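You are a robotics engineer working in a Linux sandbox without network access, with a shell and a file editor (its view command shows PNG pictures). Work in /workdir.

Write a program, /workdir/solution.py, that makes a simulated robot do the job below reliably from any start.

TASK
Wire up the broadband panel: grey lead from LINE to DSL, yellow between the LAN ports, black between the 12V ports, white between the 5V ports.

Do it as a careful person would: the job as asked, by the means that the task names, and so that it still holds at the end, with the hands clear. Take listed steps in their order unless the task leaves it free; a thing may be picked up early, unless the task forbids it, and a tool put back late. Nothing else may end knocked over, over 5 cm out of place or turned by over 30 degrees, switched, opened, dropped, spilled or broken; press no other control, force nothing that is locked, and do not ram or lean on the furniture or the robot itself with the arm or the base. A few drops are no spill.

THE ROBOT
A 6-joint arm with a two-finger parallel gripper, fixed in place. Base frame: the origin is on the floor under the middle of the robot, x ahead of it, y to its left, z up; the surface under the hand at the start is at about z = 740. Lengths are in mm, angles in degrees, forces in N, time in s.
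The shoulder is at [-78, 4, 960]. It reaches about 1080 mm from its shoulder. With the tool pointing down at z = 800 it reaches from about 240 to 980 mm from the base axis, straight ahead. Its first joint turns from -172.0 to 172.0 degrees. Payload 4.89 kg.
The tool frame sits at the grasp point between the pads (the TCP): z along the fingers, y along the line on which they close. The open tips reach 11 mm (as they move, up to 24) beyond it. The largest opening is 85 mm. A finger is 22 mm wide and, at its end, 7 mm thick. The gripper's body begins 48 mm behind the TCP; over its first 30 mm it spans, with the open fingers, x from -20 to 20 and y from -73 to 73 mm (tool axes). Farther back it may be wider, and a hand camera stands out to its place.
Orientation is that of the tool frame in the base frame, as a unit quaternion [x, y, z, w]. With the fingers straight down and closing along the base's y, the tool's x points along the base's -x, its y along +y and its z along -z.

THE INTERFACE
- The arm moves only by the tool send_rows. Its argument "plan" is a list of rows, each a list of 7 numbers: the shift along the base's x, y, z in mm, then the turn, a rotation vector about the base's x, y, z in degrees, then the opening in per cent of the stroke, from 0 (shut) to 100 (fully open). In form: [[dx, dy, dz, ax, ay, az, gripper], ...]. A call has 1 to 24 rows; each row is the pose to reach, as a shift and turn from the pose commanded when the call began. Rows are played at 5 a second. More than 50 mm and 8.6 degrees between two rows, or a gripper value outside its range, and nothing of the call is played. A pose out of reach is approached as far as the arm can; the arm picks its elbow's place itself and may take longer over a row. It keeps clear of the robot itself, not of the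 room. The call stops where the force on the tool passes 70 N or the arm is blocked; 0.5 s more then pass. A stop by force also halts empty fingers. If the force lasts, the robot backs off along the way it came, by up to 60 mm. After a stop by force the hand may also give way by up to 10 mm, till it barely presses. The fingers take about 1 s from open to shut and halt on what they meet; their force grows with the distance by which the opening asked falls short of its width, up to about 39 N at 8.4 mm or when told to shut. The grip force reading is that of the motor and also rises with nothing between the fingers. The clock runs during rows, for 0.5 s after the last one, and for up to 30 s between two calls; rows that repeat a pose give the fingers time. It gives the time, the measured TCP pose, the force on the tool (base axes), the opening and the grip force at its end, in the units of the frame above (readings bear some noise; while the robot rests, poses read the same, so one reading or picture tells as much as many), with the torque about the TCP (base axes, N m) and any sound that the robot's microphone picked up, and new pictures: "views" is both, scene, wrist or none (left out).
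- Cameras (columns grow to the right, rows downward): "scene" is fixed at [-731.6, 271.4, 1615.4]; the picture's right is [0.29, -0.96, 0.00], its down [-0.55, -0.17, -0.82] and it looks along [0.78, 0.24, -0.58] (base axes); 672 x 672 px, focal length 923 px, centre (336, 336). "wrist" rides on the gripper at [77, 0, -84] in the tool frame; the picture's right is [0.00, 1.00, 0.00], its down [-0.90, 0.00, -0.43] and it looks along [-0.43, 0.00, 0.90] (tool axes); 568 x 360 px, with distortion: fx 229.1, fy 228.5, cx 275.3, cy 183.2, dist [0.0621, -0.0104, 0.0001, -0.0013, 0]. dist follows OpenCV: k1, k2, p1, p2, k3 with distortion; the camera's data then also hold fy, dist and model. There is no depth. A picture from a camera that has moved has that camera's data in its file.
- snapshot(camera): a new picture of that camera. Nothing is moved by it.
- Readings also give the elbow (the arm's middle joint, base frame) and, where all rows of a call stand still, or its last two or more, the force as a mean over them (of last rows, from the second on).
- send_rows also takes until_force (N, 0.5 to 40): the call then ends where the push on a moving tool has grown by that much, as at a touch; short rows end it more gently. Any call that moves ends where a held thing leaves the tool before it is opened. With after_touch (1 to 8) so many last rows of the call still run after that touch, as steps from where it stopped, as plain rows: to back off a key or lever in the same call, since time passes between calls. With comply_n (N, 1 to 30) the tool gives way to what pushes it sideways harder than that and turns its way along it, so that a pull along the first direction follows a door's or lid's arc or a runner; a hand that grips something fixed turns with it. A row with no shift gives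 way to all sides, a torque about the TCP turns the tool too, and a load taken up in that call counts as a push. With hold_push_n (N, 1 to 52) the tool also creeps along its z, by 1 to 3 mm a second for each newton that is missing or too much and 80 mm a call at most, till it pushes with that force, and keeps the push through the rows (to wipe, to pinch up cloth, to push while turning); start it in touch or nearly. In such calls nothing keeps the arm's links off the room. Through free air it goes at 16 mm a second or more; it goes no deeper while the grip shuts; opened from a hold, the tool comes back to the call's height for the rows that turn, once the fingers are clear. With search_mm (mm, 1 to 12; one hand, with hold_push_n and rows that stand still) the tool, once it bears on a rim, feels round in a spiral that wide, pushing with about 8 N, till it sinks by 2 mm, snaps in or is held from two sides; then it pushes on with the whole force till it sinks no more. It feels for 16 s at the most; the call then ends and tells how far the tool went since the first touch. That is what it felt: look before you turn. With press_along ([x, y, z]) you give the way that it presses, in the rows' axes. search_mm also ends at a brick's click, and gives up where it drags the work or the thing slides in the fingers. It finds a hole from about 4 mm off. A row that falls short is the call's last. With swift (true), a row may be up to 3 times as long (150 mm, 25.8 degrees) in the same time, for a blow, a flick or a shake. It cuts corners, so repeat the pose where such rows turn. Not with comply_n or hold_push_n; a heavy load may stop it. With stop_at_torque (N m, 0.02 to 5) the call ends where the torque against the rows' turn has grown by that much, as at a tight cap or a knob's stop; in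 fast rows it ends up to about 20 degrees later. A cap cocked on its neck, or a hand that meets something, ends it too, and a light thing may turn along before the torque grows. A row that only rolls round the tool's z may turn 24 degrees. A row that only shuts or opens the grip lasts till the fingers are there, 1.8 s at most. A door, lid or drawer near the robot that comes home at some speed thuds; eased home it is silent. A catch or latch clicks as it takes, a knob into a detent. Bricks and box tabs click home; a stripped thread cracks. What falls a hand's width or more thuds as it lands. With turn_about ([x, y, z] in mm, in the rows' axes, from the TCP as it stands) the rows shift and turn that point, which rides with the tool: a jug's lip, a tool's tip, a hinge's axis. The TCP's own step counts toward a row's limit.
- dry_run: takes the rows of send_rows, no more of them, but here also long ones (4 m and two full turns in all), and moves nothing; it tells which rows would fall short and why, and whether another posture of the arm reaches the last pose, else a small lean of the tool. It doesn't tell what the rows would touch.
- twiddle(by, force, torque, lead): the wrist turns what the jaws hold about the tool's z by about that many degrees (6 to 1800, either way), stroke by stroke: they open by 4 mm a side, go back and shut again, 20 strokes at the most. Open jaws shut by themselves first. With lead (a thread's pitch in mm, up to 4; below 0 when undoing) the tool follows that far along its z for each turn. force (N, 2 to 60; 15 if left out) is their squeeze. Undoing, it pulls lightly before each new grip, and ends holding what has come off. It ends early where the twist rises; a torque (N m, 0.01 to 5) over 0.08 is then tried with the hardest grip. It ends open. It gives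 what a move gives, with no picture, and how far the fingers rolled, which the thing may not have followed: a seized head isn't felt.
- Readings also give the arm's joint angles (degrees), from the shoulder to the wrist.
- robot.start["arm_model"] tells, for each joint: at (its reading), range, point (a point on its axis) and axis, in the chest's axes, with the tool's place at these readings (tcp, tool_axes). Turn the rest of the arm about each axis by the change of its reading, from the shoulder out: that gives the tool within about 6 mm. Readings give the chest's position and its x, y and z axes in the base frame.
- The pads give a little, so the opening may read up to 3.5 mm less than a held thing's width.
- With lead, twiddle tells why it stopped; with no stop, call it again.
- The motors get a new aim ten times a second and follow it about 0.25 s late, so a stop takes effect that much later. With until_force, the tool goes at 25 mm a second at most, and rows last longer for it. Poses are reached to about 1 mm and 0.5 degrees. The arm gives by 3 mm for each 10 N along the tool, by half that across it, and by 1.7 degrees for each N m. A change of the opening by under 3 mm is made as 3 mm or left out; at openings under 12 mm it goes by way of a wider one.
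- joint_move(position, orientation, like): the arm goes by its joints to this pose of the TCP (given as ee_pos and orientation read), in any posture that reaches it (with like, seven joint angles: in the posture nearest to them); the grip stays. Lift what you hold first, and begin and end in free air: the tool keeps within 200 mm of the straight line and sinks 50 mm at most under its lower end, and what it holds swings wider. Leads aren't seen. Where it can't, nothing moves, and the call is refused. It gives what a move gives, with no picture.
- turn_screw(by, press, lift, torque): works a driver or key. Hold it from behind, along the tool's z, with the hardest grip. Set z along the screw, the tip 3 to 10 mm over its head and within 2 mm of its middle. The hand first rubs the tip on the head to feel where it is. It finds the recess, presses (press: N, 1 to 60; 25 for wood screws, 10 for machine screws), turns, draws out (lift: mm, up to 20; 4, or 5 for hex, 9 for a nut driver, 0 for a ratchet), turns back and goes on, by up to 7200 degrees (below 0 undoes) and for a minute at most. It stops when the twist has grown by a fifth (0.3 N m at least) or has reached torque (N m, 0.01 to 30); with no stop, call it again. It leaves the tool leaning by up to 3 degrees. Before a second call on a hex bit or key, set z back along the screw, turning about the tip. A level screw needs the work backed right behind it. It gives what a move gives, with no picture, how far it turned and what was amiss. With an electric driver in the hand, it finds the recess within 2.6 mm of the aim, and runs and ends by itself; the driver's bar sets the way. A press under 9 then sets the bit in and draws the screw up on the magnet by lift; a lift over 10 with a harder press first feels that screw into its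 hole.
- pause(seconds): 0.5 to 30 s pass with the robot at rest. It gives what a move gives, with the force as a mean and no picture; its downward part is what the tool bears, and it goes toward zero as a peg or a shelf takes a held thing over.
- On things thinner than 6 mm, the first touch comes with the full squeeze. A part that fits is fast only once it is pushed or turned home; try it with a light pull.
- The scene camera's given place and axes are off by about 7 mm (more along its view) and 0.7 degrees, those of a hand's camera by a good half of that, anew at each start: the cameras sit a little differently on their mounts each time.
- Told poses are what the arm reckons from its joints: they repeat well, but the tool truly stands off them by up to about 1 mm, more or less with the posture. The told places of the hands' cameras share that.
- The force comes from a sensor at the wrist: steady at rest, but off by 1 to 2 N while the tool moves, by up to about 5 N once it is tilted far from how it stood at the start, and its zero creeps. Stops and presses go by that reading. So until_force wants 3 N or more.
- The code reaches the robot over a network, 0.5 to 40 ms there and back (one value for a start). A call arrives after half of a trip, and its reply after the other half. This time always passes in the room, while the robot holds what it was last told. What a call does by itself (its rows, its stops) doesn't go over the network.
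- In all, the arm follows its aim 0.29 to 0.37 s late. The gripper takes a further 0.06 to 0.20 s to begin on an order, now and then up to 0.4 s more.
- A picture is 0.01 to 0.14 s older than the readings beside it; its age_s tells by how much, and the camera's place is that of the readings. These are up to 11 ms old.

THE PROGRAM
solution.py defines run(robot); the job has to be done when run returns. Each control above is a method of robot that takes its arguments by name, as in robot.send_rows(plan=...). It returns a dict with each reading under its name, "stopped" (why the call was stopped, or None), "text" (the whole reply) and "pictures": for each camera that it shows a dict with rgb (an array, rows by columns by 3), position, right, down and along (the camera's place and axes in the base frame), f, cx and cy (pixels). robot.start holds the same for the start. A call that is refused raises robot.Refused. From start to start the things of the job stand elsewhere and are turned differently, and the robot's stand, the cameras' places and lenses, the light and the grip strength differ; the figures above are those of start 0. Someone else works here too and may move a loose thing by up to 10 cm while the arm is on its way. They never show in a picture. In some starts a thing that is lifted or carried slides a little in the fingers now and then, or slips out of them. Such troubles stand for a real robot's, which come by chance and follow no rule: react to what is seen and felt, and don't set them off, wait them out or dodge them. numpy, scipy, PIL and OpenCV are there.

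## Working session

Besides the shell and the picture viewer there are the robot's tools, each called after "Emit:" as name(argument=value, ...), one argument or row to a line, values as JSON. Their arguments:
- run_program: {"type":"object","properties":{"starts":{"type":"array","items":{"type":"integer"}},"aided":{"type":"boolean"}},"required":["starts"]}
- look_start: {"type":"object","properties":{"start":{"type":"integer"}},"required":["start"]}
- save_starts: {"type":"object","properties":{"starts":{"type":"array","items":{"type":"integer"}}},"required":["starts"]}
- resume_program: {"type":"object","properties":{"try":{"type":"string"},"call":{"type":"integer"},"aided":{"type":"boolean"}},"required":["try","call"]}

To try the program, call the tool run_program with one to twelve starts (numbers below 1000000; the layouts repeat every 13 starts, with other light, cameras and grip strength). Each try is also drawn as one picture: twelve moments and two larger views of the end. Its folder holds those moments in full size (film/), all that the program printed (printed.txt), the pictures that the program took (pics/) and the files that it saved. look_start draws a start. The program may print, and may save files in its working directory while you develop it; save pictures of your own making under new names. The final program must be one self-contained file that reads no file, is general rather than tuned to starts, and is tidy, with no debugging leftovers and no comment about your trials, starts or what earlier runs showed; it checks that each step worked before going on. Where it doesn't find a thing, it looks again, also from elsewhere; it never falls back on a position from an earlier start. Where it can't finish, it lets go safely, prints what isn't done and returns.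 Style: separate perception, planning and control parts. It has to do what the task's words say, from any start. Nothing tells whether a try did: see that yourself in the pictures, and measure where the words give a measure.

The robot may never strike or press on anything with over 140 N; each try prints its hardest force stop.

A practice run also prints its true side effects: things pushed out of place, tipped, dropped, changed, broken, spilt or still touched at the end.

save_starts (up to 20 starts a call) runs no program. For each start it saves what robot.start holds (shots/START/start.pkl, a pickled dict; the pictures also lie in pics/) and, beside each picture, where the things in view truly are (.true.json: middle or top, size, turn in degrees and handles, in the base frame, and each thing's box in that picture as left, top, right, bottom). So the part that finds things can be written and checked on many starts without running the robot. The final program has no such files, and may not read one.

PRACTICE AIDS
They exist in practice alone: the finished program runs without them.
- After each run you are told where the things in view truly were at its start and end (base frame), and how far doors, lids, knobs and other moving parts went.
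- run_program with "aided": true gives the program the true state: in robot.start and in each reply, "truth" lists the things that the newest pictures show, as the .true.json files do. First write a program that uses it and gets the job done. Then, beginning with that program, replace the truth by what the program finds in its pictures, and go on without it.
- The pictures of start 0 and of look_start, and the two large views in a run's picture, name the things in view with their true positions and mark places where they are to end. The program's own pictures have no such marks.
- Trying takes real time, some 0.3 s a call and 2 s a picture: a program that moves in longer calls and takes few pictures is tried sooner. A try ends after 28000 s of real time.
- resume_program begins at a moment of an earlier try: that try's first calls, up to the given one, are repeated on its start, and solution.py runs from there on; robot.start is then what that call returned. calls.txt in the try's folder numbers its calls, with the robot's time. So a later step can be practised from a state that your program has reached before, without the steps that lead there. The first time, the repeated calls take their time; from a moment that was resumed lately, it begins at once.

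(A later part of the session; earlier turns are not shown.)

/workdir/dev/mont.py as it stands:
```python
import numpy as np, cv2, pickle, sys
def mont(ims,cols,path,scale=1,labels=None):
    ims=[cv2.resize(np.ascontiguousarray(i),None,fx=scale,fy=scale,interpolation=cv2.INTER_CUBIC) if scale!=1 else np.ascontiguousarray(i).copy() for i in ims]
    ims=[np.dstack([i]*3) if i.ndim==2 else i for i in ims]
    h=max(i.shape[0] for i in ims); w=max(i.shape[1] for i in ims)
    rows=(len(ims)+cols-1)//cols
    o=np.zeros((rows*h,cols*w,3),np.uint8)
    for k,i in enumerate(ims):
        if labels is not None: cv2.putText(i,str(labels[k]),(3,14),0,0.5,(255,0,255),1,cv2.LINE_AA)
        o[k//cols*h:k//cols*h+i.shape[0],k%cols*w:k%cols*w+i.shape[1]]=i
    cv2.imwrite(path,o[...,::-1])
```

```bash
cd /workdir; cat dev/src/e_plan.py
```

```text
# ----------------------------------------------------------------------------------------------
# Planning
# ----------------------------------------------------------------------------------------------

WIDE, NARROW = 30.0, 24.0
CLEAR_HEIGHT = 82.0


def gap(pose, opening, boxes):
    """A lower bound of the distance between the hand and these upright boxes; below 0 if they meet."""
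    boxes = boxes[np.linalg.norm(np.clip(pose.point, boxes[:, 0], boxes[:, 1])[:, :2] - pose.point[:2], axis=1) < 230]
    if not len(boxes):
        return 100.0
    axes, hand = pose.frame.axes.T, np.array(hand_solids(opening), float)
    ways = np.r_[np.eye(3), axes, np.cross(axes[:, None], np.eye(3)).reshape(-1, 3)]
    lengths = np.linalg.norm(ways, axis=1, keepdims=True)
    ways = (ways / (lengths + 1e-9))[lengths[:, 0] > 0.01].T
    apart = abs((pose.frame.outward(hand.mean(axis=1)) @ ways)[:, None] - boxes.mean(axis=1) @ ways)
    sizes = (np.ptp(hand, axis=1) @ abs(axes @ ways))[:, None] + np.ptp(boxes, axis=1) @ abs(ways)
    return float((apart - sizes / 2).max(axis=2).min())


class Room:
    """What the hand has to keep clear of: hard things, and the cords that hang from the seated plugs."""

    def __init__(self, seated=(), clutter=np.zeros((0, 2, 3))):
        self.clutter = clutter
        plugs = [((-48, port.y - 9, PORT_HEIGHT - 7), (0, port.y + 9, PORT_HEIGHT + 7)) for port in seated]
        loops = [((-125, port.y - 42, 25), (0, port.y + 42, PORT_HEIGHT + 5)) for port in seated]
        self.hard = np.r_[np.array([*PANEL_SOLIDS, *plugs], float), clutter]
        self.loops = np.array(loops, float).reshape(-1, 2, 3)
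        self.all = np.r_[self.hard, self.loops]

    def route(self, start, goal, opening):
        """The waypoints of a free way between two poses: straight, or else higher and farther from the panel."""
        def moved(pose, x, z):
            return replace(pose, point=np.array([min(pose.point[0], x), pose.point[1], max(pose.point[2], z)]))

        def clearance(way):
            return min(gap(pose, opening, self.all) for pose in along(way, 12, 6))

        ways = [[start, goal]] + [[start, moved(start, x, z), moved(goal, x, z), goal] for x, z in (
            (100, 115), (-110, 115), (-150, 115), (100, 160), (-190, 160), (100, 250))]
        ways += [[start, moved(start, 100, z), moved(start, -190, z), moved(goal, -190, z), moved(goal, 100, z), goal] for z in (160, 250)]
        wanted = min(8.0, gap(start, opening, self.all) - 0.5, gap(goal, opening, self.all) - 0.5)
        return next((way for way in ways if clearance(way) >= wanted), None) or max(ways, key=clearance)


@dataclass(frozen=True, eq=False)
class Grasp:
    """A way to take a plug. Exact ones allow plugging it in; the others only laying it elsewhere."""
    plug: Plug
    pose: Pose
    opening: float
    backward: bool
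    exact: bool
    cost: float

    @property
    def approach(self):
        return self.pose.backed((CLEAR_HEIGHT + 27 - self.pose.point[2]) / np.cos(np.radians(self.pose.tilt)))

    @property
    def heading(self):
        """The plug's heading once it is held, counted through the wrist's turn."""
        return self.pose.heading - np.sign(self.pose.heading) * 180 * self.backward

    def holding(self, point, heading):
        """The tool's pose that holds the plug level, with its front at this point and at this heading."""
        front = self.pose.frame.inward(self.plug.point) * [1, 0, 1]
        tilt = self.pose.tilt + (self.plug.pitch if self.backward else -self.plug.pitch)
        return Pose(self.pose.point, heading + self.pose.heading - self.heading, tilt).placing(front, point)


def grasp_options(plug, surroundings, exact):
    """Ways to set the fingers round a plug, with costs for a poor hold and for things under the fingers."""
    reach = finger_reach(plug.kind.width)
    ends = np.array([[-PAD_HALF_WIDTH, 0, reach], [PAD_HALF_WIDTH, 0, reach]])
    upright = replace(plug, roll=0.0).frame
    tilts, backs = ((20, 13, 28), (5.5, 8.5)) if exact else ((18, 4, 32), (4, -4, 11))
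    for backward, lean, twist, back, floor, (opening, aside) in itertools.product(
            (False,) if exact else (False, True), tilts, (0, -10, 10) if exact else (0, -16, 16), backs, (1.0, 5.5),
            ((WIDE, 0), (NARROW, 0), (WIDE, -4.5), (WIDE, 4.5))):
        tilt = np.clip(lean + (-plug.pitch if backward else plug.pitch), -5, 38)
        pose = Pose(np.zeros(3), wrap(plug.heading + twist + 180 * backward), tilt)
        tips = ends @ pose.frame.axes.T @ upright.axes
        pose = pose.shifted(upright.outward([-back - tips[:, 0].max(), aside, 1 - BODY_HEIGHT / 2 - tips[:, 2].min()]))
        pose = pose.shifted(UP * max(0.0, floor - pose.frame.outward(ends)[:, 2].min()))
        depth = BODY_HEIGHT / 2 - upright.inward(pose.frame.outward(ends.mean(axis=0)))[2]
        across = np.arange(0.75 - opening / 2 - 8, opening / 2 + 8, 1.5)
        swept = pose.frame.outward(grid(np.arange(-12, 12.1, 1.5), across, reach).reshape(-1, 3))
        swept = swept[abs(upright.inward(swept)[:, 1]) > plug.kind.width / 2]
        cost = (0.04 * abs(lean - tilts[0]) + 0.06 * abs(twist) + 0.12 * abs(back - backs[0]) + 0.1 * abs(aside)
                + 0.3 * (opening == NARROW) + 0.5 * backward + (0.7 if exact else 0.4) * max(0.0, 8 - depth)
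                + 14 * surroundings.hindrance(swept))
        if depth > 3.5:
            yield Grasp(plug, pose, opening, backward, exact, cost)


def plan_grasp(plug, surroundings, room, reach, exact, sense=0):
    """The best grasp for which there is room, or None. With sense 1 or -1, the plug is to come round
    to the panel from the left or from the right."""
    tries = 0
    for grasp in sorted(grasp_options(plug, surroundings, exact), key=lambda grasp: grasp.cost):
        headings = [heading for heading in grasp.pose.heading + np.array([0, -360, 360])
                    if reach.allows(replace(grasp.pose, heading=heading)) and (not exact or heading * sense > -110)]
        if grasp.cost > 16 or tries > 5:
            break
        if not headings:
            continue
        grasp = replace(grasp, pose=replace(grasp.pose, heading=headings[0]))
        descent = along([grasp.approach, grasp.pose], 15, 90)
        if gap(grasp.pose, grasp.opening, room.hard) < 4 or min(gap(pose, grasp.opening, room.hard) for pose in descent) < 4:
            continue
        if exact and not 11 < grasp.holding(np.zeros(3), 0).tilt < 42:
            continue
        tries += 1
        if reach.confirms([grasp.approach, grasp.pose]):
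            return replace(grasp, cost=grasp.cost + 2 * (min(gap(pose, grasp.opening, room.loops) for pose in descent) < 0))
    return None


def plan_looks(grasp, room, reach):
    """Poses for two close pictures of a plug: one from the side, then one from where it will be taken."""
    heading, looks = grasp.pose.heading, []
    inward = -1 if heading > 0 else 1
    for turns in ((60, 80, -60, 45, -80, 110), (0, 15, -15, -35, 130, 160)):
        poses = (Pose(np.zeros(3), heading + inward * angle, tilt).placing([20, 0, distance], grasp.plug.middle)
                 for distance in (72, 104, 135) for angle in turns for tilt in (20, 32, 8))
        looks += itertools.islice((pose for pose in poses if reach.allows(pose) and gap(pose, WIDE, room.all) > 6
                                   and all(abs(pose.heading - other.heading) > 44 for other in looks) and reach.confirms([pose])), 1)
    return looks


def trail(lead, follower, path):
    """The places that a lead's other plug goes through while this one is drawn along a path."""
    places = [np.array(follower[:2])]
    for start, end in zip(path, path[1:]):
        for point in np.linspace(start[:2], end[:2], 9)[1:]:
            apart = np.linalg.norm(point - places[-1])
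            places.append(places[-1] + (point - places[-1]) * max(0.0, 1 - (0.9 * lead.cord + 40) / (apart + 1e-6)))
    return np.array(places)


def bearing(start, end):
    return np.degrees(np.arctan2(end[1] - start[1], end[0] - start[0]))


def under_loop(point):
    """How deep a point lies where the yellow lead will hang, or too near the panel; 0 if it doesn't."""
    middle = np.mean([port.y for port in YELLOW.ports])
    return max(0.0, 190 * (1 - np.hypot(point[0] / 190, (point[1] - middle) / 225)), point[0] + 100)


def sense_of(lead, port):
    """1 if a lead's second plug comes round to this port from the left, -1 if from the right."""
    return 1 if port is lead.ports[0] else -1


def order_cost(plug, other, port):
    """How awkwardly the other plug will come to lie if this one goes into this port first."""
    if other is None:
        return 0.0
    exit_point = np.array([-50.0, port.y])
    heading = bearing(exit_point, trail(plug.lead, other.middle, [plug.middle, exit_point])[-1])
    round_way = (-sense_of(plug.lead, port) * heading) % 360
    return 0.05 * max(0.0, round_way - (115 if port is plug.lead.ports[0] else 160), 70 - round_way) + np.linalg.norm(plug.middle[:2] - exit_point) / 200


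def plan_laying(grasp, scene, room, reach, anchor):
    """Where to lay a plug: the waypoints for its front, its heading there and a cost; or None. The
    anchor is the port that holds the lead's other plug, if any."""
    plug, lead = grasp.plug, grasp.plug.lead
    other = next((other for other in scene.plugs_of(lead) if np.linalg.norm(other.middle - plug.middle) > 25), None)
    far_end = other.middle if other else plug.frame.outward([-lead.cord - 50, 0, 0])
    strangers = np.array([other.middle[:2] for other in scene.plugs if other.lead is not lead] + [[1e3, 1e3]])
    standing = np.r_[room.clutter.mean(axis=1)[:, :2], [[1e3, 1e3]]]
    spots = grid(np.arange(-330, -109, 22), np.arange(-286, 287, 22), BODY_HEIGHT / 2).reshape(-1, 3)
    nearby = grid(np.arange(-27, 28, 3), np.arange(-27, 28, 3), [-4.0]).reshape(-1, 3)
    litter = scene.litter(spots[:, None] + nearby).sum(axis=1) * 0.09
    options = []
    for spot, mess in zip(spots, litter):
        for path in ([plug.middle, spot], [plug.middle, np.array([spot[0], plug.middle[1], spot[2]]), spot])[:1 if anchor else 2]:
            cost = 4 * mess + np.linalg.norm(np.diff(path, axis=0), axis=1).sum() / 250 + 5 * (np.linalg.norm(spot - plug.middle) < 25)
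            if anchor:
                side, track = -sense_of(lead, anchor), np.array([[-TAIL_END, anchor.y]])
                length = np.linalg.norm(spot[:2] - track[0])
                cost += max(0.0, length - 0.8 * lead.cord, 0.6 * lead.cord - length) / 5
                cost += max(0.0, side * bearing(track[0], spot) % 360 - 135) / 8 + max(0.0, spot[0] + 130) / 20
            else:
                track = trail(lead, far_end, path)
                side = np.sign(grasp.heading if abs(grasp.heading) > 50 else spot[1] - track[-1][1]) or 1
                cost += max(0.0, 0.8 * lead.cord - np.linalg.norm(spot[:2] - track[-1])) / 15
                cost += abs((spot[1] + track[-1][1]) / 2 - np.mean([port.y for port in lead.ports])) / 60
                cost += (max(0.0, track[-1][0] + 130) / 15 if lead in (GREY, YELLOW)
                         else sum(under_loop(point - [-15, 0]) for point in (spot[:2], track[-1], (spot[:2] + track[-1]) / 2)) / 10)
            straight = side * bearing(track[-1], spot) % 360
            heading = side * np.clip(straight, 60, 115)
            cost += abs(straight - side * heading) / 40 + 6 * ramp(distance_to(strangers, track[-1], spot[:2]), 55, 20)
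            sweep = min(distance_to(standing, a[:2], b[:2]) for a, b in [*zip(path, path[1:]), (track[0], track[-1]), (track[-1], spot)])
            options.append((cost + 15 * ramp(sweep, 50, 15), path[1:], heading))
    for cost, path, heading in sorted(options, key=lambda option: option[0])[:25]:
        fronts = [point + turn(heading)[:, 0] * BODY_LENGTH / 2 for point in path]
        down = grasp.holding(fronts[-1], heading)
        if reach.allows(down) and gap(down, WIDE, room.hard) > 8 and reach.confirms([grasp.approach, down]):
            return fronts, heading, cost
    return None


def distance_to(points, start, end):
    """The least distance between any of these points and a stretch."""
    way = np.subtract(end, start)
    shares = np.clip((points - start) @ way / (way @ way + 1e-6), 0, 1)
    return np.linalg.norm(points - start - shares[:, None] * way, axis=1).min()


def rake_pose(x, y, z):
    """The pose that has the lowest edge of the shut fingers at this point."""
    return Pose(np.zeros(3), 0.0, 40.0).placing([PAD_HALF_WIDTH, 0, finger_reach(0)], (x, y, z))


def rake_options(lead, scene, room, target):
    """Places where the shut fingers can reach behind a lead's cord to draw it out, with their costs."""
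    points = scene.cord_points(lead)
    for y in np.arange(-380, 330, 10):
        strip = points[abs(points[:, 1] - y) < 12, 0]
        if len(strip) < 8 or strip.max() < -200:
            continue
        cord = np.percentile(strip, 90)
        x = next((x for x in np.arange(cord + 14, cord - 8, -2) if gap(rake_pose(x, y, 0), 0, room.hard) > 3), None)
        if x is not None and min(gap(rake_pose(x - back, y, 0), 0, room.hard) for back in range(20, 160, 20)) > 3:
            off = abs(np.hypot(*(target.tail[:2] - (cord, y))) - 90) / 30 if target else (-cord) / 30
            yield np.array([x, y]), off + 0.5 * max(0.0, cord + 5 - x) + 4 * (gap(rake_pose(x - 40, y, 0), 0, room.loops) < 0)


@dataclass(frozen=True, eq=False)
class Step:
    """Something to do next: "plug in", "shift" or "rake", at a place on the table."""
    action: str
    place: np.ndarray
    cost: float
    grasp: Grasp = None
    port: Port = None


class Planner:
    """Chooses the next step for a scene."""

    def __init__(self, scene, seated, reach, tried):
        self.scene, self.seated, self.reach, self.tried = scene, seated, reach, tried
        self.room = Room(seated, scene.clutter)

    def anchor(self, lead):
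        return next((port for port in lead.ports if port in self.seated), None)

    def loose(self, lead):
        return self.scene.plugs_of(lead, sum(port not in self.seated for port in lead.ports))

    def grasp(self, plug, exact, views=None):
        """The best grasp for a plug; with views, these are close ones and the plug's pose is exact."""
        surroundings = Surroundings(self.scene.views + (views or []), plug, 1.0 if views else 2.5)
        anchor = self.anchor(plug.lead)
        return plan_grasp(plug, surroundings, self.room, self.reach, exact, -sense_of(plug.lead, anchor) if anchor else 0)

    def step(self, action, place, cost, **details):
        """A step, made dearer by each earlier one of its kind at this place."""
        repeats = sum(action == step.action and np.linalg.norm(place[:2] - step.place[:2]) < 20 for step in self.tried)
        return Step(action, place, cost + 7 * repeats, **details)

    def plugging(self, lead):
        plugs = self.loose(lead)
        ports = [port for port in lead.ports if port not in self.seated][:1 if lead is GREY else 2]
        for plug in plugs:
            grasp = self.grasp(plug, True)
            other = next((other for other in plugs if other is not plug), None)
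            for port in ports if grasp else ():
                cost = grasp.cost + order_cost(plug, other, port) + 20 * max(0.0, 0.78 - plug.score)
                if port.kind == plug.kind or len(ports) == 1:
                    yield self.step("plug in", plug.middle, cost, grasp=grasp, port=port)

    def freeing(self, lead, extra):
        """Steps that bring a lead to a better place."""
        plugs = self.loose(lead)
        for plug in plugs:
            grasp = self.grasp(plug, False)
            laying = grasp and plan_laying(grasp, self.scene, self.room, self.reach, self.anchor(lead))
            if laying:
                yield self.step("shift", plug.middle, extra + 0.7 * grasp.cost + 0.25 * laying[2], grasp=grasp)
        target = max(plugs, key=lambda plug: plug.middle[0], default=None)
        for place, cost in rake_options(lead, self.scene, self.room, target):
            yield self.step("rake", place, extra + 6 + cost + 10 * (place[0] < -80))

    def lies_near(self, lead, plugs):
        points = self.scene.cord_points(lead)
        return len(points) and any(np.linalg.norm(points - plug.middle, axis=1).min() < 28 for plug in plugs)

    def in_the_way(self, lead):
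        """Whether the yellow lead, once it hangs, might trap this one."""
        points = [plug.middle for plug in self.loose(lead)]
        return self.anchor(lead) is None and (len(points) < 2 or any(under_loop(point) for point in [*points, np.mean(points, axis=0)]))

    def tidying(self, leads):
        return min((step for lead in leads if self.in_the_way(lead) for step in self.freeing(lead, 0.0)),
                   key=lambda step: step.cost, default=None)

    def connecting(self, lead):
        steps = list(self.plugging(lead))
        if all(step.cost > 7 for step in steps):
            steps += self.freeing(lead, 7.0)
            for other in LEADS:
                if other is not lead and self.anchor(other) is None and self.lies_near(other, self.loose(lead)):
                    steps += self.freeing(other, 10.0)
        return min(steps, key=lambda step: step.cost, default=None)
```

```bash
cd /workdir; cat dev/src/f_control.py; cat dev/hooks.py
```

```text
# ----------------------------------------------------------------------------------------------
# Control
# ----------------------------------------------------------------------------------------------

class Setback(Exception):
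    """A step didn't work; another look may show how to go on."""


class Arm:
    """The robot, with poses given in a frame of choice."""
    STROKE = 85.0

    def __init__(self, robot):
        self.robot, self.reading = robot, robot.start
        self.frame = Frame(np.zeros(3), np.eye(3))
        self.opening = self.STROKE
        self.clicks = 0
        joints, (x, y, _) = self.reading["joint angles"], self.reading["ee_pos"]
        self.wrist_range = robot.start["arm_model"]["range"][-1]
        self.wrist_zero = wrap(bearing((0, 0), -self.base_tool.axes[:, 0]) - joints[0] + joints[-1])
        self.arm_offset = np.hypot(x, y) * np.sin(np.arctan2(y, x) - np.radians(joints[0]))

    @property
    def base_tool(self):
        return Frame(np.array(self.reading["ee_pos"], float), Rotation.from_quat(self.reading["orientation"]).as_matrix())

    @property
    def frame_heading(self):
        return bearing((0, 0), self.frame.axes[:, 0])

    @property
    def pose(self):
        """The measured pose; its heading is counted through the wrist's turn."""
        tool, joints = self.base_tool, self.reading["joint angles"]
        heading, roll, lean = Rotation.from_matrix(self.frame.axes.T @ tool.axes * [-1, 1, -1]).as_euler("ZXY", degrees=True)
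        rough = self.wrist_zero + joints[0] - joints[-1] - self.frame_heading
        return Pose(self.frame.inward(tool.origin), rough + wrap(heading - rough), -lean, roll)

    @property
    def force(self):
        return np.array(self.reading.get("mean force", self.reading["force"])) @ self.frame.axes

    @property
    def width(self):
        return self.reading["width"]

    def allows(self, pose):
        """Whether the wrist can turn that far, by a quick estimate."""
        x, y, _ = self.frame.outward(pose.frame.outward([0, 0, -240]))
        shoulder = np.degrees(np.arctan2(y, x) - np.arcsin(np.clip(self.arm_offset / np.hypot(x, y), -1, 1)))
        return self.wrist_range[0] + 7 < self.wrist_zero + shoulder - pose.heading - self.frame_heading < self.wrist_range[1] - 7

    def confirms(self, poses):
        """Whether the robot finds these poses in reach, one after the other."""
        return "fall short" not in self.robot.dry_run(plan=self.rows(along([self.pose, *poses], 400, 60)))["text"]

    def rows(self, poses):
        tool = self.base_tool
        return [[*map(float, self.frame.outward(pose.point) - tool.origin),
                 *map(float, Rotation.from_matrix(self.frame.axes @ pose.frame.axes @ tool.axes.T).as_rotvec(degrees=True)),
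                 100 * self.opening / self.STROKE] for pose in poses]

    def send(self, rows, **options):
        """Play rows; True if nothing stopped them."""
        self.reading = self.robot.send_rows(plan=rows, **options)
        self.clicks += any(line.startswith("heard") and ("snap" in line or "click" in line) for line in self.reading["text"].splitlines())
        return not self.reading["stopped"]

    def follow(self, waypoints, stride=45.0, **options):
        """Go through these poses; True if nothing stopped the arm."""
        poses = along([self.pose, *waypoints], stride, 7.5)
        for first in range(0, len(poses), 21):
            if not self.send(self.rows(poses[first:first + 21] + poses[-1:] * (first + 21 >= len(poses))), **options):
                return False
        return True

    def go(self, *waypoints, **options):
        if not self.follow(waypoints, **options):
            raise Setback(f"the arm was stopped ({self.reading['stopped']})")

    def nudge(self, shift, **options):
        """Shift the aim, whatever load the tool is under."""
        return self.send([[*map(float, self.frame.axes @ shift), 0, 0, 0, 100 * self.opening / self.STROKE]] * 2, **options)

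    def set_opening(self, opening):
        if opening != self.opening:
            self.opening = opening
            self.nudge(np.zeros(3))

    def picture(self, camera="wrist"):
        return Camera(self.robot.snapshot(camera=camera)["pictures"][camera])


def push_home(arm, grasp, port):
    """Plug the held plug in, from before the port; True once it has clicked home."""
    length, ahead = port.kind.tip[0], np.array([1.0, 0.0, 0.0])
    front = grasp.pose.frame.inward(grasp.plug.point) * [1, 0, 1]
    ready = grasp.holding((-length - 5, port.y, PORT_HEIGHT), 0.0)

    def depth():
        return arm.pose.frame.outward(front)[0] + length

    def push():
        return rest - arm.force[0]

    def unload():
        for _ in range(4):
            if push() > 3:
                arm.nudge(-ahead * push() / 4.0)

    def press():
        """Go on in short steps, till the plug has clicked and bears on its seat, or stays on the rim, or jams."""
        while arm.width > port.kind.width - 3 and gap(arm.pose, port.kind.width, np.array(PANEL_SOLIDS)) > 0.3:
            if push() > (22 if arm.clicks > clicks else 50 if depth() > 2.5 else 12) or not arm.nudge(ahead * 2.2):
                return

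    for search in (4.0, 8.0):
        arm.go(ready, stride=12)
        arm.go(ready)
        rest, clicks = arm.force[0], arm.clicks
        arm.nudge(ahead * 3.5)
        press()
        if arm.clicks == clicks and depth() < length - 1:
            unload()
            arm.send(arm.rows([arm.pose] * 3), hold_push_n=18, search_mm=search, press_along=[*map(float, arm.frame.axes @ ahead)])
            press()
        unload()
        if arm.clicks > clicks:
            return True
        arm.nudge(-ahead * (max(depth(), 0.0) + 5))
        if arm.width < port.kind.width - 3:
            break
    return False


class Job:
    """The work, step by step: look, choose a step, do it."""
    SURVEY = ((-265, -170), (-120, -290), (-120, -10), (-120, 265), (-265, 130))
    WIDER_SURVEY = ((-330, 260), (-360, 0), (-200, -380), (-30, -360), (-200, -100), (-200, 120))

    def __init__(self, robot):
        self.robot, self.arm = robot, Arm(robot)
        self.mount, self.room = np.zeros(6), Room()
        self.seated, self.tried = set(), []
        self.held = None

    def work(self):
        self.calibrate(self.find_panel())
        for _ in range(3):
            for lead in LEADS:
                self.connect(lead)
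            self.inspect()
            if len(self.seated) == len(PORTS):
                break

    # Looking

    def find_panel(self):
        """The panel's rough place; if the first pictures don't show it, the arm swings round for others."""
        arm, cameras = self.arm, [Camera(picture) for picture in self.robot.start["pictures"].values()]
        start = arm.pose
        for swing in (-35, 35, -75, 75, -115, 115, None):
            place = locate_panel(cameras, TABLE_HEIGHT)
            if place is not None:
                return place
            if swing is not None and abs(bearing((0, 0), start.point) + swing) < 150:
                self.swing_to(Pose(turn(swing) @ start.point, bearing((0, 0), start.point) + swing))
                cameras = [arm.picture("scene"), arm.picture()]
        raise Setback("the panel was not found")

    def swing_to(self, goal):
        """Go to a pose on an arc round the robot's base."""
        arm = self.arm
        poses = arm.pose.way_to(goal, 60, 10)
        (x0, y0, _), (x1, y1, _) = arm.frame.outward([arm.pose.point, goal.point])
        for index, share in enumerate(np.linspace(0, 1, len(poses) + 1)[1:]):
            radius = np.hypot(x0, y0) * (1 - share) + np.hypot(x1, y1) * share
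            angle = np.arctan2(y0, x0) * (1 - share) + np.arctan2(y1, x1) * share
            flat = arm.frame.inward([radius * np.cos(angle), radius * np.sin(angle), 0])
            poses[index] = replace(poses[index], point=np.r_[flat[:2], poses[index].point[2]])
        arm.go(*poses)

    def calibrate(self, place):
        """Measure where the camera sits on the hand and where the ports are."""
        arm = self.arm
        arm.frame = panel_frame(*place)
        self.swing_to(Pose(np.array([-290, 20, arm.pose.point[2]])))
        arm.go(Pose(np.array([-290, 20, 140])))
        fingers = []
        for opening in (WIDE, Arm.STROKE):
            arm.set_opening(opening)
            arm.nudge(np.zeros(3))
            fingers.append(FingerEdges(arm.picture().within(arm.base_tool), arm.width))
        calibration = Calibration(place, fingers)

        def pictures(views):
            cameras = []
            for *point, heading, tilt in views:
                arm.go(Pose(np.array(point, float), heading, tilt))
                cameras.append(arm.picture())
            return cameras

        for views in (((-135, -140, 125, 35, 25), (-125, 20, 135, 0, -5), (-135, 170, 125, -35, 25)),
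                      ((-140, 120, 110, 0, 25), (-140, 0, 110, 0, 25), (-140, -120, 110, 0, 25))):
            calibration.refine(pictures(views), (30, 8, 4))
            if len(calibration.confirmed()) >= 5:
                break
        else:
            raise Setback("the ports were not found")
        arm.frame = calibration.frame
        calibration.refine(pictures([(-60, y, 96, 0, 20) for y in (215, 130, 20, -75, -190)]), (5, 3))
        arm.frame, self.mount = calibration.frame, calibration.mount

    def travel(self, goal):
        self.arm.go(*self.room.route(self.arm.pose, goal, self.arm.opening)[1:])

    def view_from(self, pose):
        arm = self.arm
        self.travel(pose)
        return View(arm.picture().mounted(self.mount).within(arm.frame), arm.pose.frame, arm.width)

    def survey(self, places, views=()):
        """Look over the table and return a planner for what lies there."""
        self.room = Room(self.seated, self.room.clutter)
        self.arm.set_opening(WIDE)
        poses = [pose for pose in (Pose(np.array([x, y, 215.0])) for x, y in places) if self.arm.confirms([pose])]
        if poses and np.linalg.norm(poses[-1].point - self.arm.pose.point) < np.linalg.norm(poses[0].point - self.arm.pose.point):
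            poses.reverse()
        scene = Scene([*views, *(self.view_from(pose) for pose in poses)],
                      [lead for lead in LEADS if not self.seated >= set(lead.ports)])
        planner = Planner(scene, self.seated, self.arm, self.tried)
        self.room = planner.room
        return planner

    def inspect(self):
        """Look at the ports from above, and note those whose plugs aren't home."""
        self.room = Room(self.seated, self.room.clutter)
        for lead in LEADS:
            for port in lead.ports:
                view = self.view_from(Pose(np.array([10.0, port.y, 240.0])))
                print(port.name, seating(view, lead, port))

    # Acting

    def connect(self, lead):
        """Do one step after another till both of a lead's plugs are in."""
        tidyings = 0
        for _ in range(16):
            if self.seated >= set(lead.ports):
                return
            try:
                planner = self.survey(self.SURVEY)
                if not planner.loose(lead):
                    planner = self.survey(self.WIDER_SURVEY, planner.scene.views)
                step = None
                if lead is YELLOW and planner.anchor(lead) is None and tidyings < 7:
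                    step = planner.tidying((BLACK, WHITE))
                    tidyings += 1
                step = step or planner.connecting(lead)
                if step is None:
                    raise Setback(f"no way to get at the {lead.colour} lead")
                self.tried.append(step)
                self.do(step, planner)
            except Setback as setback:
                print(f"{lead.colour} lead: {setback}")
                self.let_go()

    def do(self, step, planner):
        if step.action == "rake":
            return self.rake(*step.place)
        grasp = self.look_closely(step.grasp, planner)
        anchor = planner.anchor(grasp.plug.lead)
        laying = plan_laying(grasp, planner.scene, self.room, self.arm, anchor)
        if not (grasp.exact or laying):
            raise Setback("there is no room to lay the plug")
        grasp = self.pick(grasp)
        if not (grasp.exact and self.plug_in(grasp, step.port)):
            self.lay(grasp, *(laying or ([grasp.plug.point], grasp.heading))[:2])

    def look_closely(self, rough, planner):
        """The grasp for a plug, planned anew from close pictures."""
        views = [self.view_from(pose) for pose in plan_looks(rough, self.room, self.arm)]
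        plug = measure_plug(views, rough.plug)
        if plug is None or plug.lead is not rough.plug.lead or np.linalg.norm(plug.middle - rough.plug.middle) > 15:
            raise Setback("the plug is not where it was seen")
        exact = planner.grasp(plug, True, views) if rough.exact else None
        loose = planner.grasp(plug, False, views) if exact is None or exact.cost > 7 else None
        grasp = loose if loose and (exact is None or loose.cost + 5 < exact.cost) else exact
        if grasp is None:
            raise Setback("there is no room for the fingers")
        return grasp

    def pick(self, grasp):
        """Take a plug and lift it; returns the grasp as it came about."""
        arm = self.arm
        arm.set_opening(grasp.opening)
        self.travel(grasp.approach)
        arm.go(grasp.pose.backed(18), stride=25)
        if not arm.follow([grasp.pose], stride=4, until_force=6):
            arm.nudge(UP * 0.8)
        if arm.pose.point[2] > grasp.pose.point[2] + 5:
            raise Setback("the fingers met something")
        arm.set_opening(0.0)
        arm.nudge(np.zeros(3))
        plug = grasp.plug
        if abs(arm.width - plug.kind.width) > 1.3:
            raise Setback(f"the fingers closed to {arm.width} mm")
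        self.held = replace(grasp, pose=arm.pose)
        self.carry(self.held.pose.backed(25), grasp.approach.shifted(arm.pose.point - grasp.pose.point))
        return self.held

    def carry(self, *waypoints):
        arm = self.arm
        arrived = arm.follow(waypoints, stride=20, until_force=12)
        if arm.width < self.held.plug.kind.width - 3:
            self.held = None
            raise Setback("the plug slipped out of the fingers")
        if not arrived:
            raise Setback(f"the lead was caught ({arm.reading['stopped']})")

    def plug_in(self, grasp, port):
        lead = grasp.plug.lead
        if port.kind != grasp.plug.kind:
            port = next((port for port in lead.ports if port.kind == grasp.plug.kind and port not in self.seated), None)
        if port is None:
            return False
        before = grasp.holding((-45, port.y, CLEAR_HEIGHT), 0.0)
        self.carry(*self.room.route(self.arm.pose, before, port.kind.width)[1:])
        if not push_home(self.arm, grasp, port):
            self.carry(before)
            return False
        self.seated.add(port)
        self.let_go()
        return True

    def lay(self, grasp, fronts, heading):
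        arm = self.arm
        for front in fronts:
            self.carry(*self.room.route(arm.pose, grasp.holding((*front[:2], CLEAR_HEIGHT), heading), WIDE)[1:])
        down = grasp.holding(fronts[-1], heading)
        self.carry(down.shifted(20 * UP))
        arm.follow([down.shifted(UP)], stride=4, until_force=5)
        self.let_go()

    def let_go(self):
        """Open the fingers and draw them back."""
        arm = self.arm
        self.held = None
        arm.set_opening(WIDE)
        pose = arm.pose
        arm.follow([pose.backed(max(0.0, CLEAR_HEIGHT + 40 - pose.point[2]) / np.cos(np.radians(pose.tilt)))], stride=20)

    def rake(self, x, y):
        """Reach behind a cord with the shut fingers and draw it away from the panel."""
        arm = self.arm
        self.travel(rake_pose(x - 55, y, CLEAR_HEIGHT))
        arm.set_opening(0.0)
        arm.go(rake_pose(x - 12, y, 17), stride=15)
        arm.go(rake_pose(x, y, 16), stride=4, until_force=8)
        if not arm.follow([rake_pose(x, y, -1)], stride=3, until_force=4):
            arm.nudge(UP * 0.8)
        arm.follow([arm.pose.shifted([-135, 0, 0])], stride=10, until_force=12)
        arm.go(arm.pose.shifted([0, 0, CLEAR_HEIGHT]))


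def run(robot):
    job = Job(robot)
    try:
        job.work()
    except (Setback, robot.Refused) as trouble:
        print(f"Stopped: {trouble}")
        job.let_go()
    missing = [port.name for port in PORTS if port not in job.seated]
    print("Not plugged in: " + ", ".join(missing) if missing else "All four leads are plugged in.")


# ---- development hooks ----
import pickle, time, sys, os, traceback
np.set_printoptions(precision=1,suppress=True,linewidth=220)
exec(open('/workdir/dev/load.py').read().split("KINDS=")[1].join(["KINDS=",""]))
DEV=dict(truth=None,views=[],calls=0)
def _wrap(obj,name,before=None,after=None):
    f=getattr(obj,name) if not isinstance(obj,dict) else obj[name]
    def g(*a,**k):
        if before: before(*a,**k)
        r=f(*a,**k)
        if after: after(r,*a,**k)
        return r
    if isinstance(obj,dict): obj[name]=g
    else: setattr(obj,name,g)
def T(): return 't%d c%d'%(DEV['job'].arm.reading['time_s'],DEV['calls'])
def pl(p): return '%s%d(%.0f,%.0f,%.1f|%.0f,%.0f,%.0f s%.2f)'%(p.lead.colour[0],p.kind.tip[0],*p.middle,p.heading,p.pitch,p.roll,p.score)
def truth(): return truthplugs(DEV['truth'],DEV['job'].arm.frame)
def perr(p):
    t=min(truth(),key=lambda t:np.linalg.norm(t.middle-p.middle),default=None)
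    return '' if t is None else ' err%s%s'%(np.r_[t.frame.axes.T@(p.middle-t.middle),wrap(p.heading-t.heading),p.pitch-t.pitch],'' if t.kind==p.kind else ' KIND!')
class Spy:
    def __init__(s,r): s.r=r; s.start=r.start; s.Refused=r.Refused
    def __getattr__(s,n):
        def f(**k):
            r=getattr(s.r,n)(**k); DEV['calls']+=1
            if n=='snapshot':
                DEV['truth']=r.get('truth'); DEV['pic']=r['pictures'][k['camera']]
            if n=='send_rows':
                h=[l for l in r['text'].splitlines() if l.startswith('heard')]
                if r['stopped'] or 'search_mm' in k or (h and 'log' not in DEV): print('   !',T(),str(r['stopped'])[:150],h,r['force'],r['width'])
                if 'log' in DEV:
                    a=DEV['job'].arm; a.reading=r; q=a.pose.frame.outward(DEV['front'])
                    DEV['log'].append('%s%.1f:%.0f%s'%('S(%.1f,%.1f)'%(q[1]-DEV['port'].y,q[2]-PORT_HEIGHT) if 'search_mm' in k else '',q[0],-a.force[0],'*' if h else ''))
            return r
        return f
def _init(r,job,robot): DEV['job']=job
_wrap(Job,'__init__',after=_init)
def _view(v,job,pose):
    DEV['views'].append(dict(pic=DEV['pic'],tool=(job.arm.pose.frame.origin,job.arm.pose.frame.axes),width=job.arm.width,truth=DEV['truth'],call=DEV['calls'])); v.index=len(DEV['views'])-1
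_wrap(Job,'view_from',after=_view)
_wrap(Job,'calibrate',after=lambda r,job,p:print(T(),'panel',job.arm.frame.origin,round(job.arm.frame_heading,2),job.mount,'coarse',p))
_wrap(Job,'survey',after=lambda P,job,*a:print(T(),'survey v%d'%P.scene.views[0].index,' '.join(pl(p) for p in P.scene.plugs)))
_wrap(Job,'do',before=lambda job,s,P:print(T(),'STEP',s.action,s.place,'%.1f'%s.cost,s.grasp and s.grasp.plug.lead.colour,s.port and s.port.name))
_wrap(globals(),'measure_plug',after=lambda p,V,e:print('   close v%s'%[v.index for v in V],p and pl(p)+perr(p)))
def _pick(g,job,g0):
    print('   pick',T(),'exact' if g.exact else 'rough','back'*g.backward,'cost %.1f h%.0f tilt %.0f open %.0f w %.1f dz %.1f'%(g.cost,g.pose.heading,g.pose.tilt,g.opening,job.arm.width,g.pose.point[2]-g0.pose.point[2]),g.pose.frame.inward(g.plug.point))
_wrap(Job,'pick',after=_pick)
_wrap(Job,'lay',before=lambda job,g,f,h:print('   lay',np.array(f)[:,:2].tolist().__repr__() if 0 else np.array(f)[:,:2].ravel(),round(h)))
def _push0(arm,g,port):
    if DEV['job'].robot.start.get('truth') is not None:
        DEV['job'].robot.snapshot(camera='wrist'); p=replace(g.plug,point=arm.pose.frame.outward(g.pose.frame.inward(g.plug.point)*[1,0,1]),heading=0,pitch=0,roll=0)
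        print('   inhand',perr(p))
    DEV.update(log=[],front=g.pose.frame.inward(g.plug.point)*[1,0,1],port=port)
_wrap(globals(),'push_home',before=_push0,after=lambda r,arm,g,port:print('   push',port.name,r,' '.join(DEV.pop('log')[2:])))
_run=run
def run(robot):
    t0=time.process_time()
    try: _run(Spy(robot))
    finally:
        j=DEV['job']; pickle.dump(dict(views=DEV['views'],frame=(j.arm.frame.origin,j.arm.frame.axes),mount=j.mount),open('views.pkl','wb')); print(T(),'cpu %.0f'%(time.process_time()-t0))
```

```bash
cd /workdir; cat dev/src/d_plugs.py; cat dev/load.py
```

```text
# ----------------------------------------------------------------------------------------------
# Perception: the plugs
# ----------------------------------------------------------------------------------------------

def rounded_box(low, high, radius):
    """Points whose hull is a box with rounded edges."""
    ways = np.array([way for way in itertools.product((0, 1), repeat=3) if any(way)], float)
    ways /= np.linalg.norm(ways, axis=1, keepdims=True)
    inner = corners(np.add(low, radius), np.subtract(high, radius))
    return (inner[:, None] + radius * corners((-1, -1, -1), (1, 1, 1))[:, None] * ways).reshape(-1, 3)


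def ring(x, radius):
    angles = np.linspace(0, 2 * np.pi, 10, endpoint=False)
    return np.c_[np.full(10, x), radius * np.cos(angles), radius * np.sin(angles)]


@lru_cache(None)
def plug_parts(kind):
    """A plug's convex parts, each as points in the plug's frame."""
    length, width, height = kind.tip
    low, high = np.array([-BODY_LENGTH, -kind.width / 2, -BODY_HEIGHT / 2]), np.array([0, kind.width / 2, BODY_HEIGHT / 2])
    parts = {"body": rounded_box(low, high, BODY_RADIUS), "box": corners(low, high),
             "tail": np.r_[ring(-BODY_LENGTH, 3.8), ring(-TAIL_END, 2.8)],
             "tip": corners((0, -width / 2, -height / 2), (length, width / 2, height / 2))}
    if kind.round:
        parts["tip"] = np.r_[ring(0, width / 2), ring(length, width / 2)]
    if kind.contacts:
        parts["contacts"] = corners((length - 4.2, 1.8 - width / 2, height / 2), (length - 0.8, width / 2 - 1.8, height / 2))
    return parts


def outside_by(camera, points, pixels):
    """How far each pixel lies outside the outline of these points, in pixels; below 0 inside."""
    shown = camera.project(points)
    hull = shown[cv2.convexHull(shown.astype(np.float32), returnPoints=False)[:, 0]]
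    normals = (np.roll(hull, -1, axis=0) - hull)[:, ::-1] * [1, -1]
    normals /= np.linalg.norm(normals, axis=1, keepdims=True) + 1e-9
    return (normals @ pixels.T - (normals * hull).sum(axis=1)[:, None]).max(axis=0)


def cover(distance, softness=0.55):
    return 0.5 - 0.5 * np.tanh(distance / (2 * softness))


class Patch:
    """The pixels round a plug in one view, to be explained by a drawing of the plug."""

    def __init__(self, view, plug, margin=6):
        self.camera = view.camera
        parts = plug_parts(plug.kind)
        hull = plug.frame.outward(np.r_[parts["box"], parts["tip"], parts["tail"]])
        shown = self.camera.project(hull)
        low, high = np.rint(shown.min(axis=0) - margin).clip(0, 2000), np.rint(shown.max(axis=0) + margin).clip(0, 2000)
        pixels = np.stack(np.meshgrid(*(np.arange(a, b + 1) for a, b in zip(low, high))), -1).reshape(-1, 2)
        pixels = pixels[self.camera.shows(pixels) & (outside_by(self.camera, hull, pixels) < margin)]
        cord = plug.frame.outward(np.r_[ring(-TAIL_END - 1, 2.5), ring(-TAIL_END - 8, 6.0)])
        pixels = pixels[outside_by(self.camera, cord, pixels) > 1]
        columns, rows = pixels.astype(int).T
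        seen = view.clear[rows, columns]
        self.pixels = pixels[seen]
        self.colours = np.sqrt(self.camera.rgb[rows, columns][seen] + 8.0)
        self.table = np.sqrt(view.table[rows, columns, 1][seen] / 130)
        self.weights = np.ones(len(self.pixels))
        self.paints = {}

    def layers(self, plug):
        """How much of each pixel each surface of the plug takes up, and what is left for the background."""
        parts, eye = plug_parts(plug.kind), plug.frame.inward(self.camera.centre)

        def distance(points):
            return outside_by(self.camera, plug.frame.outward(points), self.pixels)

        box = parts["box"]
        faces = {}
        for axis, name in enumerate(("end", "side", "top")):
            level = box[:, axis].max() if eye[axis] > box[:, axis].mean() else box[:, axis].min()
            if abs(eye[axis] - box[:, axis].mean()) > np.ptp(box[:, axis]) / 2:
                faces[name] = cover(distance(box[box[:, axis] == level]).clip(None, 8), 1.4)
        shades = {"body": {name: share / sum(faces.values()) for name, share in faces.items()},
                  "tail": {"tail": 1.0}, "tip": {"tip": 1.0}}
        if "contacts" in parts:
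            contacts = cover(distance(parts["contacts"]))
            shades["tip"] = {"tip": 1 - contacts, "contacts": contacts}
        order = (("tip", "body", "tail") if eye[0] > 0 else ("tail", "body", "tip") if eye[0] < -BODY_LENGTH
                 else ("body", "tip", "tail"))
        layers, left = {}, np.ones(len(self.pixels))
        for part in order:
            taken = left * cover(distance(parts[part]))
            layers.update({name: taken * share for name, share in shades[part].items()})
            left = left - taken
        front, middle = self.camera.project([plug.point, plug.middle])
        way = (front - middle) / (np.linalg.norm(front - middle) + 1e-6)
        ahead, across = ((self.pixels - middle) @ np.array([way, way[::-1] * [1, -1]]).T).T
        layers["fading"] = layers.get("top", 0.0) * ahead / 20
        foot = distance(box[box[:, 2] < 0]).clip(0, None)
        for name, shade in (("table", 1.0), ("shadow", np.exp(-foot / 5)), ("across", across / 20), ("ahead", cover(-ahead, 5))):
            layers[name] = left * shade * self.table
        return layers

    def errors(self, plug):
        """What is left of each pixel's colour when each surface has the paint that fits best."""
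        layers = self.layers(plug)
        shares = np.array(list(layers.values()))
        weighted = shares * self.weights ** 2
        paints = np.linalg.solve(weighted @ shares.T + 1e-3 * np.eye(len(shares)), weighted @ self.colours)
        self.paints = dict(zip(layers, paints))
        return shares.T @ paints - self.colours

    def reweigh(self, plug):
        """Give little weight to pixels that show something else."""
        for _ in range(3):
            squares = (self.errors(plug) ** 2).sum(axis=1)
            self.weights = (1 + squares / (4 * np.median(squares) + 0.2)) ** -0.5
        return float(np.mean(np.log1p(squares / 0.5)))


def fit_plug(views, plug, spreads, rounds=5):
    """The plug's pose that explains these views best. The spreads tell how far each of the steps of
    Plug.changed is likely to be from zero; a step with no spread is left out."""
    spreads = np.array(spreads, float)
    free, step = np.flatnonzero(spreads), np.zeros(6)
    for _ in range(rounds):
        patches = [patch for patch in (Patch(view, plug.changed(step)) for view in views) if len(patch.pixels) > 150]
        for patch in patches:
            patch.reweigh(plug.changed(step))

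        def misfits(step):
            moved = plug.changed(step)
            return np.concatenate([(patch.errors(moved) * patch.weights[:, None]).ravel() / 1.5 for patch in patches]
                                  + [step[free] / spreads[free]])

        for _ in range(2):
            here = misfits(step)
            slopes = np.array([(misfits(step + 0.05 * np.eye(6)[axis]) - here) / 0.05 for axis in free])
            change = 1.3 * np.linalg.solve(slopes @ slopes.T, -slopes @ here)
            step[free] += change / max(1.0, np.max(abs(change) / np.array([1.5, 1.5, 1.5, 6, 6, 10])[free]))
    return plug.changed(step), patches


def thick_spots(view, look):
    """Places on the table where something of this look is as thick as a plug, and no thicker."""
    step = 1.5
    span = np.arange(-1.25, 1.25, step / view.camera.centre[2]) * view.camera.centre[2]
    points = grid(view.camera.centre[0] + span, view.camera.centre[1] + span, 8.0)[:, :, 0]
    values = np.nan_to_num(view.read(view.looks[look], points))
    thick = blur(values, 4.0 / step)
    tops = (thick > 0.62) & (thick >= cv2.dilate(thick, np.ones((11, 11)))) & (blur(values, 16.0 / step) < 0.55)
    return points[tops & (np.hypot(span[:, None], span) < span[-1])]


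@lru_cache(None)
def plug_probes(kind, pale_tip):
    """Probes round a plug's outline: x, y, the way that the plug's height shifts it, and the weight
    with which it should (above 0) or should not (below 0) have the plug's colour."""
    half, rows = kind.width / 2, []
    for side in (-1, 1):
        for x in (-24, -17, -11, -4):
            rows += [(x, side * (half - 2.5), 0, 0.6 * side, 1.0), (x, side * (half + 2.5), 0, side, -1.0)]
        rows += [(-25.5, 3 * side, -0.6, 0, 1.0), (-2.5, 3 * side, 0.6, 0, 1.0), (-31.5, 7.5 * side, -1, 0.4 * side, -1.5),
                 (3.5 + pale_tip * kind.tip[0], 2 * side, 1 - 0.6 * pale_tip, 0, -1.0), (4, 8 * side, 1, 0.5 * side, -0.5)]
    rows += [(x, 0, 0, 0, 1.0) for x in (-35, -31, -18, -10) + (kind.tip[0] / 2,) * pale_tip]
    return np.array(rows, float).T


def plug_likeness(views, look, kind, places):
    """How well a plug with its middle and heading at each of these places fits the views, up to 1."""
    x, y, x_way, y_way, weights = plug_probes(kind, kind in (PHONE, MICRO))
    ahead = np.stack([np.cos(np.radians(places[:, 3:])), np.sin(np.radians(places[:, 3:])), 0 * places[:, 3:]], -1)
    left, middle = np.cross(UP, ahead), places[:, None, :3]
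    fan, reach = np.meshgrid(np.radians(np.arange(-64, 65, 16)), (6.0, 12.0))
    total, seen = 0.0, 6.0
    for view in views:
        def at(x, y):
            return view.read(view.looks[look], middle + ahead * (x + BODY_LENGTH / 2)[..., None] + left * y[..., None])

        sight = middle - view.camera.centre
        forward, across = (abs((sight * way).sum(axis=-1) / sight[..., 2]) * BODY_HEIGHT / 2 for way in (ahead, left))
        cords = [at((start + way * reach * np.cos(fan)).ravel(), (reach * np.sin(fan)).ravel())
                 .reshape(-1, *fan.shape).min(axis=1).max(axis=1) for start, way in ((-TAIL_END, -1), (kind.tip[0] + 1, 1))]
        values = np.c_[at(x + x_way * forward, y + y_way * across), ramp(np.transpose(cords), 0.1, 0.6)]
        shares = np.r_[weights, 4.0, -3.0] * 300 / np.linalg.norm(sight, axis=-1)
        total = total + np.nansum(shares * (2 * values - 1), axis=1)
        seen = seen + (abs(shares) * np.isfinite(values)).sum(axis=1)
    return total / seen


def plug_at(views, look, spot):
    """The plug of this look that fits best near a spot; None if what lies there has no lead's brightness."""
    views = [view for view in views if np.isfinite(view.read(view.lightness, spot[None]))[0]]
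    seeds = [(spot[0] + dx, spot[1] + dy, 7.0, heading)
             for dx in (-4, 0, 4) for dy in (-4, 0, 4) for heading in range(-180, 180, 15)]
    spreads = np.geomspace(3, 0.6, 5)[:, None] * [1, 1, 0.7 * (len(views) > 1), 3]
    found = []
    for lead, kind in ((lead, kind) for lead in LEADS if lead.look == look for kind in lead.kinds):
        place, score = climb(seeds, lambda places: plug_likeness(views, look, kind, places)
                             - np.interp(places[:, 2], (0, 6, 56), (0.6, 0, 0.2)), spreads, 120)
        found.append(Plug(lead, kind, place[:3] + turn(place[3])[:, 0] * BODY_LENGTH / 2, wrap(place[3]), score=score))
    light = plug_lightness(views, max(found, key=lambda plug: plug.score))
    return max((plug for plug in found if plug.lead.lightness[0] <= light < plug.lead.lightness[1]),
               key=lambda plug: plug.score, default=None)


def plug_lightness(views, plug):
    top = plug.frame.outward(grid((-21, -14, -7), (-2, 2), BODY_HEIGHT / 2).reshape(-1, 3))
    values = np.array([view.read(view.lightness, top) for view in views])
    return np.median(values[np.isfinite(values)]) if np.isfinite(values).any() else np.nan


def find_plugs(views, looks, near=None):
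    """The loose plugs with these looks, the surest first; with near, only those round that point."""
    found = []
    for look in looks:
        spots = []
        for spot in (spot for view in views for spot in thick_spots(view, look)):
            if all(np.linalg.norm(spot - other) > 10 for other in spots) and (near is None or np.linalg.norm(spot - near) < 35):
                spots.append(spot)
        found += [plug_at(views, look, spot) for spot in spots]
    plugs = []
    for plug in sorted((plug for plug in found if plug and plug.score > 0.62), key=lambda plug: -plug.score):
        if all(np.linalg.norm(plug.middle - other.middle) > (24 if other.lead.look == plug.lead.look else 10) for other in plugs):
            plugs.append(plug)
    return plugs


def measure_plug(views, expected):
    """The exact pose and the kind of a plug, from close views; None if there is no such plug near its place."""
    rough = min(find_plugs(views, [expected.lead.look], expected.middle),
                key=lambda plug: np.linalg.norm(plug.middle - expected.middle), default=None)
    if rough is None:
        return None
    fits = []
    for lead, kind in ((lead, kind) for lead in LEADS if lead.look == rough.lead.look for kind in lead.kinds):
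        plug, patches = fit_plug(views, replace(rough, lead=lead, kind=kind), (5, 5, 5, 15, 15, 10), 7)
        if len(patches) > 1:
            unusual = max(lead.lightness[0] - plug_lightness(views, plug), plug_lightness(views, plug) - lead.lightness[1], 0)
            fits.append((np.mean([patch.reweigh(plug) for patch in patches]) + unusual, plug))
    plug = min(fits, key=lambda fit: fit[0], default=(0, None))[1]
    if plug and abs(plug.pitch) < 2 and plug.middle[2] < 8:
        return plug.changed(np.array([0, 0, 0, 0, -plug.pitch, 0]))
    return plug


def seating(view, lead, port):
    """How far a port's plug stands out from its seat, seen from above; None if it has none."""
    gaps = np.arange(-2, 14, 0.25)
    places = np.c_[-gaps - BODY_LENGTH / 2, np.tile([port.y, PORT_HEIGHT, 0.0], (len(gaps), 1))]
    scores = plug_likeness([view], lead.look, port.kind, places)
    return gaps[scores.argmax()] if scores.max() > 0.45 else None


class Scene:
    """What a round of pictures from above shows: the loose plugs, and other things that stand about."""

    def __init__(self, views, leads):
        self.views = views
        self.plugs = [plug for plug in find_plugs(views, sorted({lead.look for lead in leads})) if plug.lead in leads]
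        self.clutter = self.find_clutter()

    def plugs_of(self, lead, count=2):
        return [plug for plug in self.plugs if plug.lead is lead][:count]

    def find_clutter(self):
        """Columns, as boxes, that hold whatever is thicker than a cord and taller than a plug."""
        cell, levels = 12.0, np.array([24.0, 50.0, 80.0, 110.0, 140.0])
        points = grid(np.arange(-480, 100, cell), np.arange(-560, 500, cell), levels)
        taken = np.zeros(points.shape[:3], bool)
        for part, radius, quorum in ((np.s_[:, :, :1], 4, 2), (np.s_[:, :, 1:], 12, 1)):
            thick = [grow(~grow(view.clear & (blur(view.looks["any"], 1.0) < 0.4), radius) & view.clear, radius + 2) for view in self.views]
            taken[part] = agreed([view.read(mask, points[part]) for view, mask in zip(self.views, thick)], quorum) > 0.5
        heights, feet = (taken * levels).max(axis=2), points[:, :, 0] * [1, 1, 0]
        heights[(feet[..., 0] > -50) & (abs(feet[..., 1]) < 310)] = 0
        for plug in (plug for plug in self.plugs if plug.score > 0.75):
            heights[(heights == levels[0]) & (np.linalg.norm(feet - plug.middle, axis=-1) < 20)] = 0
        feet, heights = feet[heights > 0], heights[heights > 0, None]
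        return np.stack([feet - [cell / 2, cell / 2, 0], feet + [cell / 2, cell / 2, 14] + heights * UP], axis=1)

    def litter(self, points):
        """How surely something other than the bare table is at these points; unseen points count as taken."""
        readings = np.array([view.read(view.looks["any"], points) for view in self.views])
        return np.where(np.isfinite(readings).any(axis=0), agreed(readings), 1.0)

    def cord_points(self, lead):
        """Points on the table that have a lead's look and lie within its length of its plugs."""
        points = grid(np.arange(-400, 30, 2.5), np.arange(-420, 340, 2.5), 2.5).reshape(-1, 3)
        points = points[agreed([view.read(view.looks[lead.look], points) for view in self.views]) > 0.45]
        plugs = self.plugs_of(lead)
        return points[sum(np.linalg.norm(points - plug.tail, axis=1) for plug in plugs) + 0 * points[:, 0] < lead.cord + 25]


class Surroundings:
    """Where other things lie close round a plug."""
    STEP, HALF, LEVELS = 1.5, 48.0, np.array([2.5, 10.0, 16.0, 24.0])

    def __init__(self, views, plug, doubt):
        self.corner = plug.middle[:2] - self.HALF
        span = np.arange(0, 2 * self.HALF, self.STEP)
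        points = grid(self.corner[0] + span, self.corner[1] + span, self.LEVELS)
        readings = np.array([view.read(view.looks["any"], points, grow(view.camera.outline(plug.solids(doubt), plug.frame), 2))
                             for view in views])
        self.taken = ramp(agreed(readings, np.where(self.LEVELS < 5, 1, 2)), 0.3, 0.6)

    def hindrance(self, points):
        """The area, in square centimetres, in which things reach up to these points, given 1.5 mm apart."""
        rows, columns = np.rint((points[:, :2] - self.corner) / self.STEP).astype(int).clip(0, len(self.taken) - 1).T
        return (self.taken[rows, columns] * (points[:, 2:] < self.LEVELS + 2.5)).max(axis=1).sum() * self.STEP ** 2 / 100


import sys,glob; sys.path.insert(0,'/workdir/dev')
from mont import mont
import pickle
for f in sorted(glob.glob('/workdir/dev/src/[a-y]_*.py')): exec(compile(open(f).read(),f,'exec'))
np.set_printoptions(precision=2,suppress=True,linewidth=200)
RUNS=[0,1,2,3,4,5,6,7,8,9,10,12]
def load5(i,run=None):
    x=np.r_[pickle.load(open('/workdir/dev/cal.pkl','rb'))[i]]
    F=panel_frame(*x[:4]); out=[]
    for p in pickle.load(open(run or f'/workdir/runs/005_start{i}/shots.pkl','rb')):
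        if p['rgb'].shape[0]!=360: continue
        v=View(Camera(p).mounted(x[4:]).within(F),Frame(F.inward(p['ee'][0]),F.axes.T@p['ee'][1]),p['width']); v.tag=p['tag']; v.tool=Frame(F.inward(p['ee'][0]),F.axes.T@p['ee'][1]); v.truth=truthplugs(p['truth'],F); out.append(v)
    return out
KINDS={49:PHONE,51:NETWORK,48:BARREL,47:USB,44:MICRO}
def truthplugs(T,F):
    o=[]; N=np.degrees(np.arctan2(F.axes[1,0],F.axes[0,0]))
    for t in T or []:
        if 'plug' not in t['name']: continue
        p=Plug(next(l for l in LEADS if l.colour==t['name'].split()[0]),KINDS[int(t['size'][2])],F.inward(np.array(t['centre'])+[0,0,.4]),wrap(t['yaw']+90-N),t['tilt']-90)
        o.append(replace(p,point=p.frame.outward([38-t['size'][2]/2,0,0])))
    return o

Plug.colour=property(lambda s:s.lead.colour)
```

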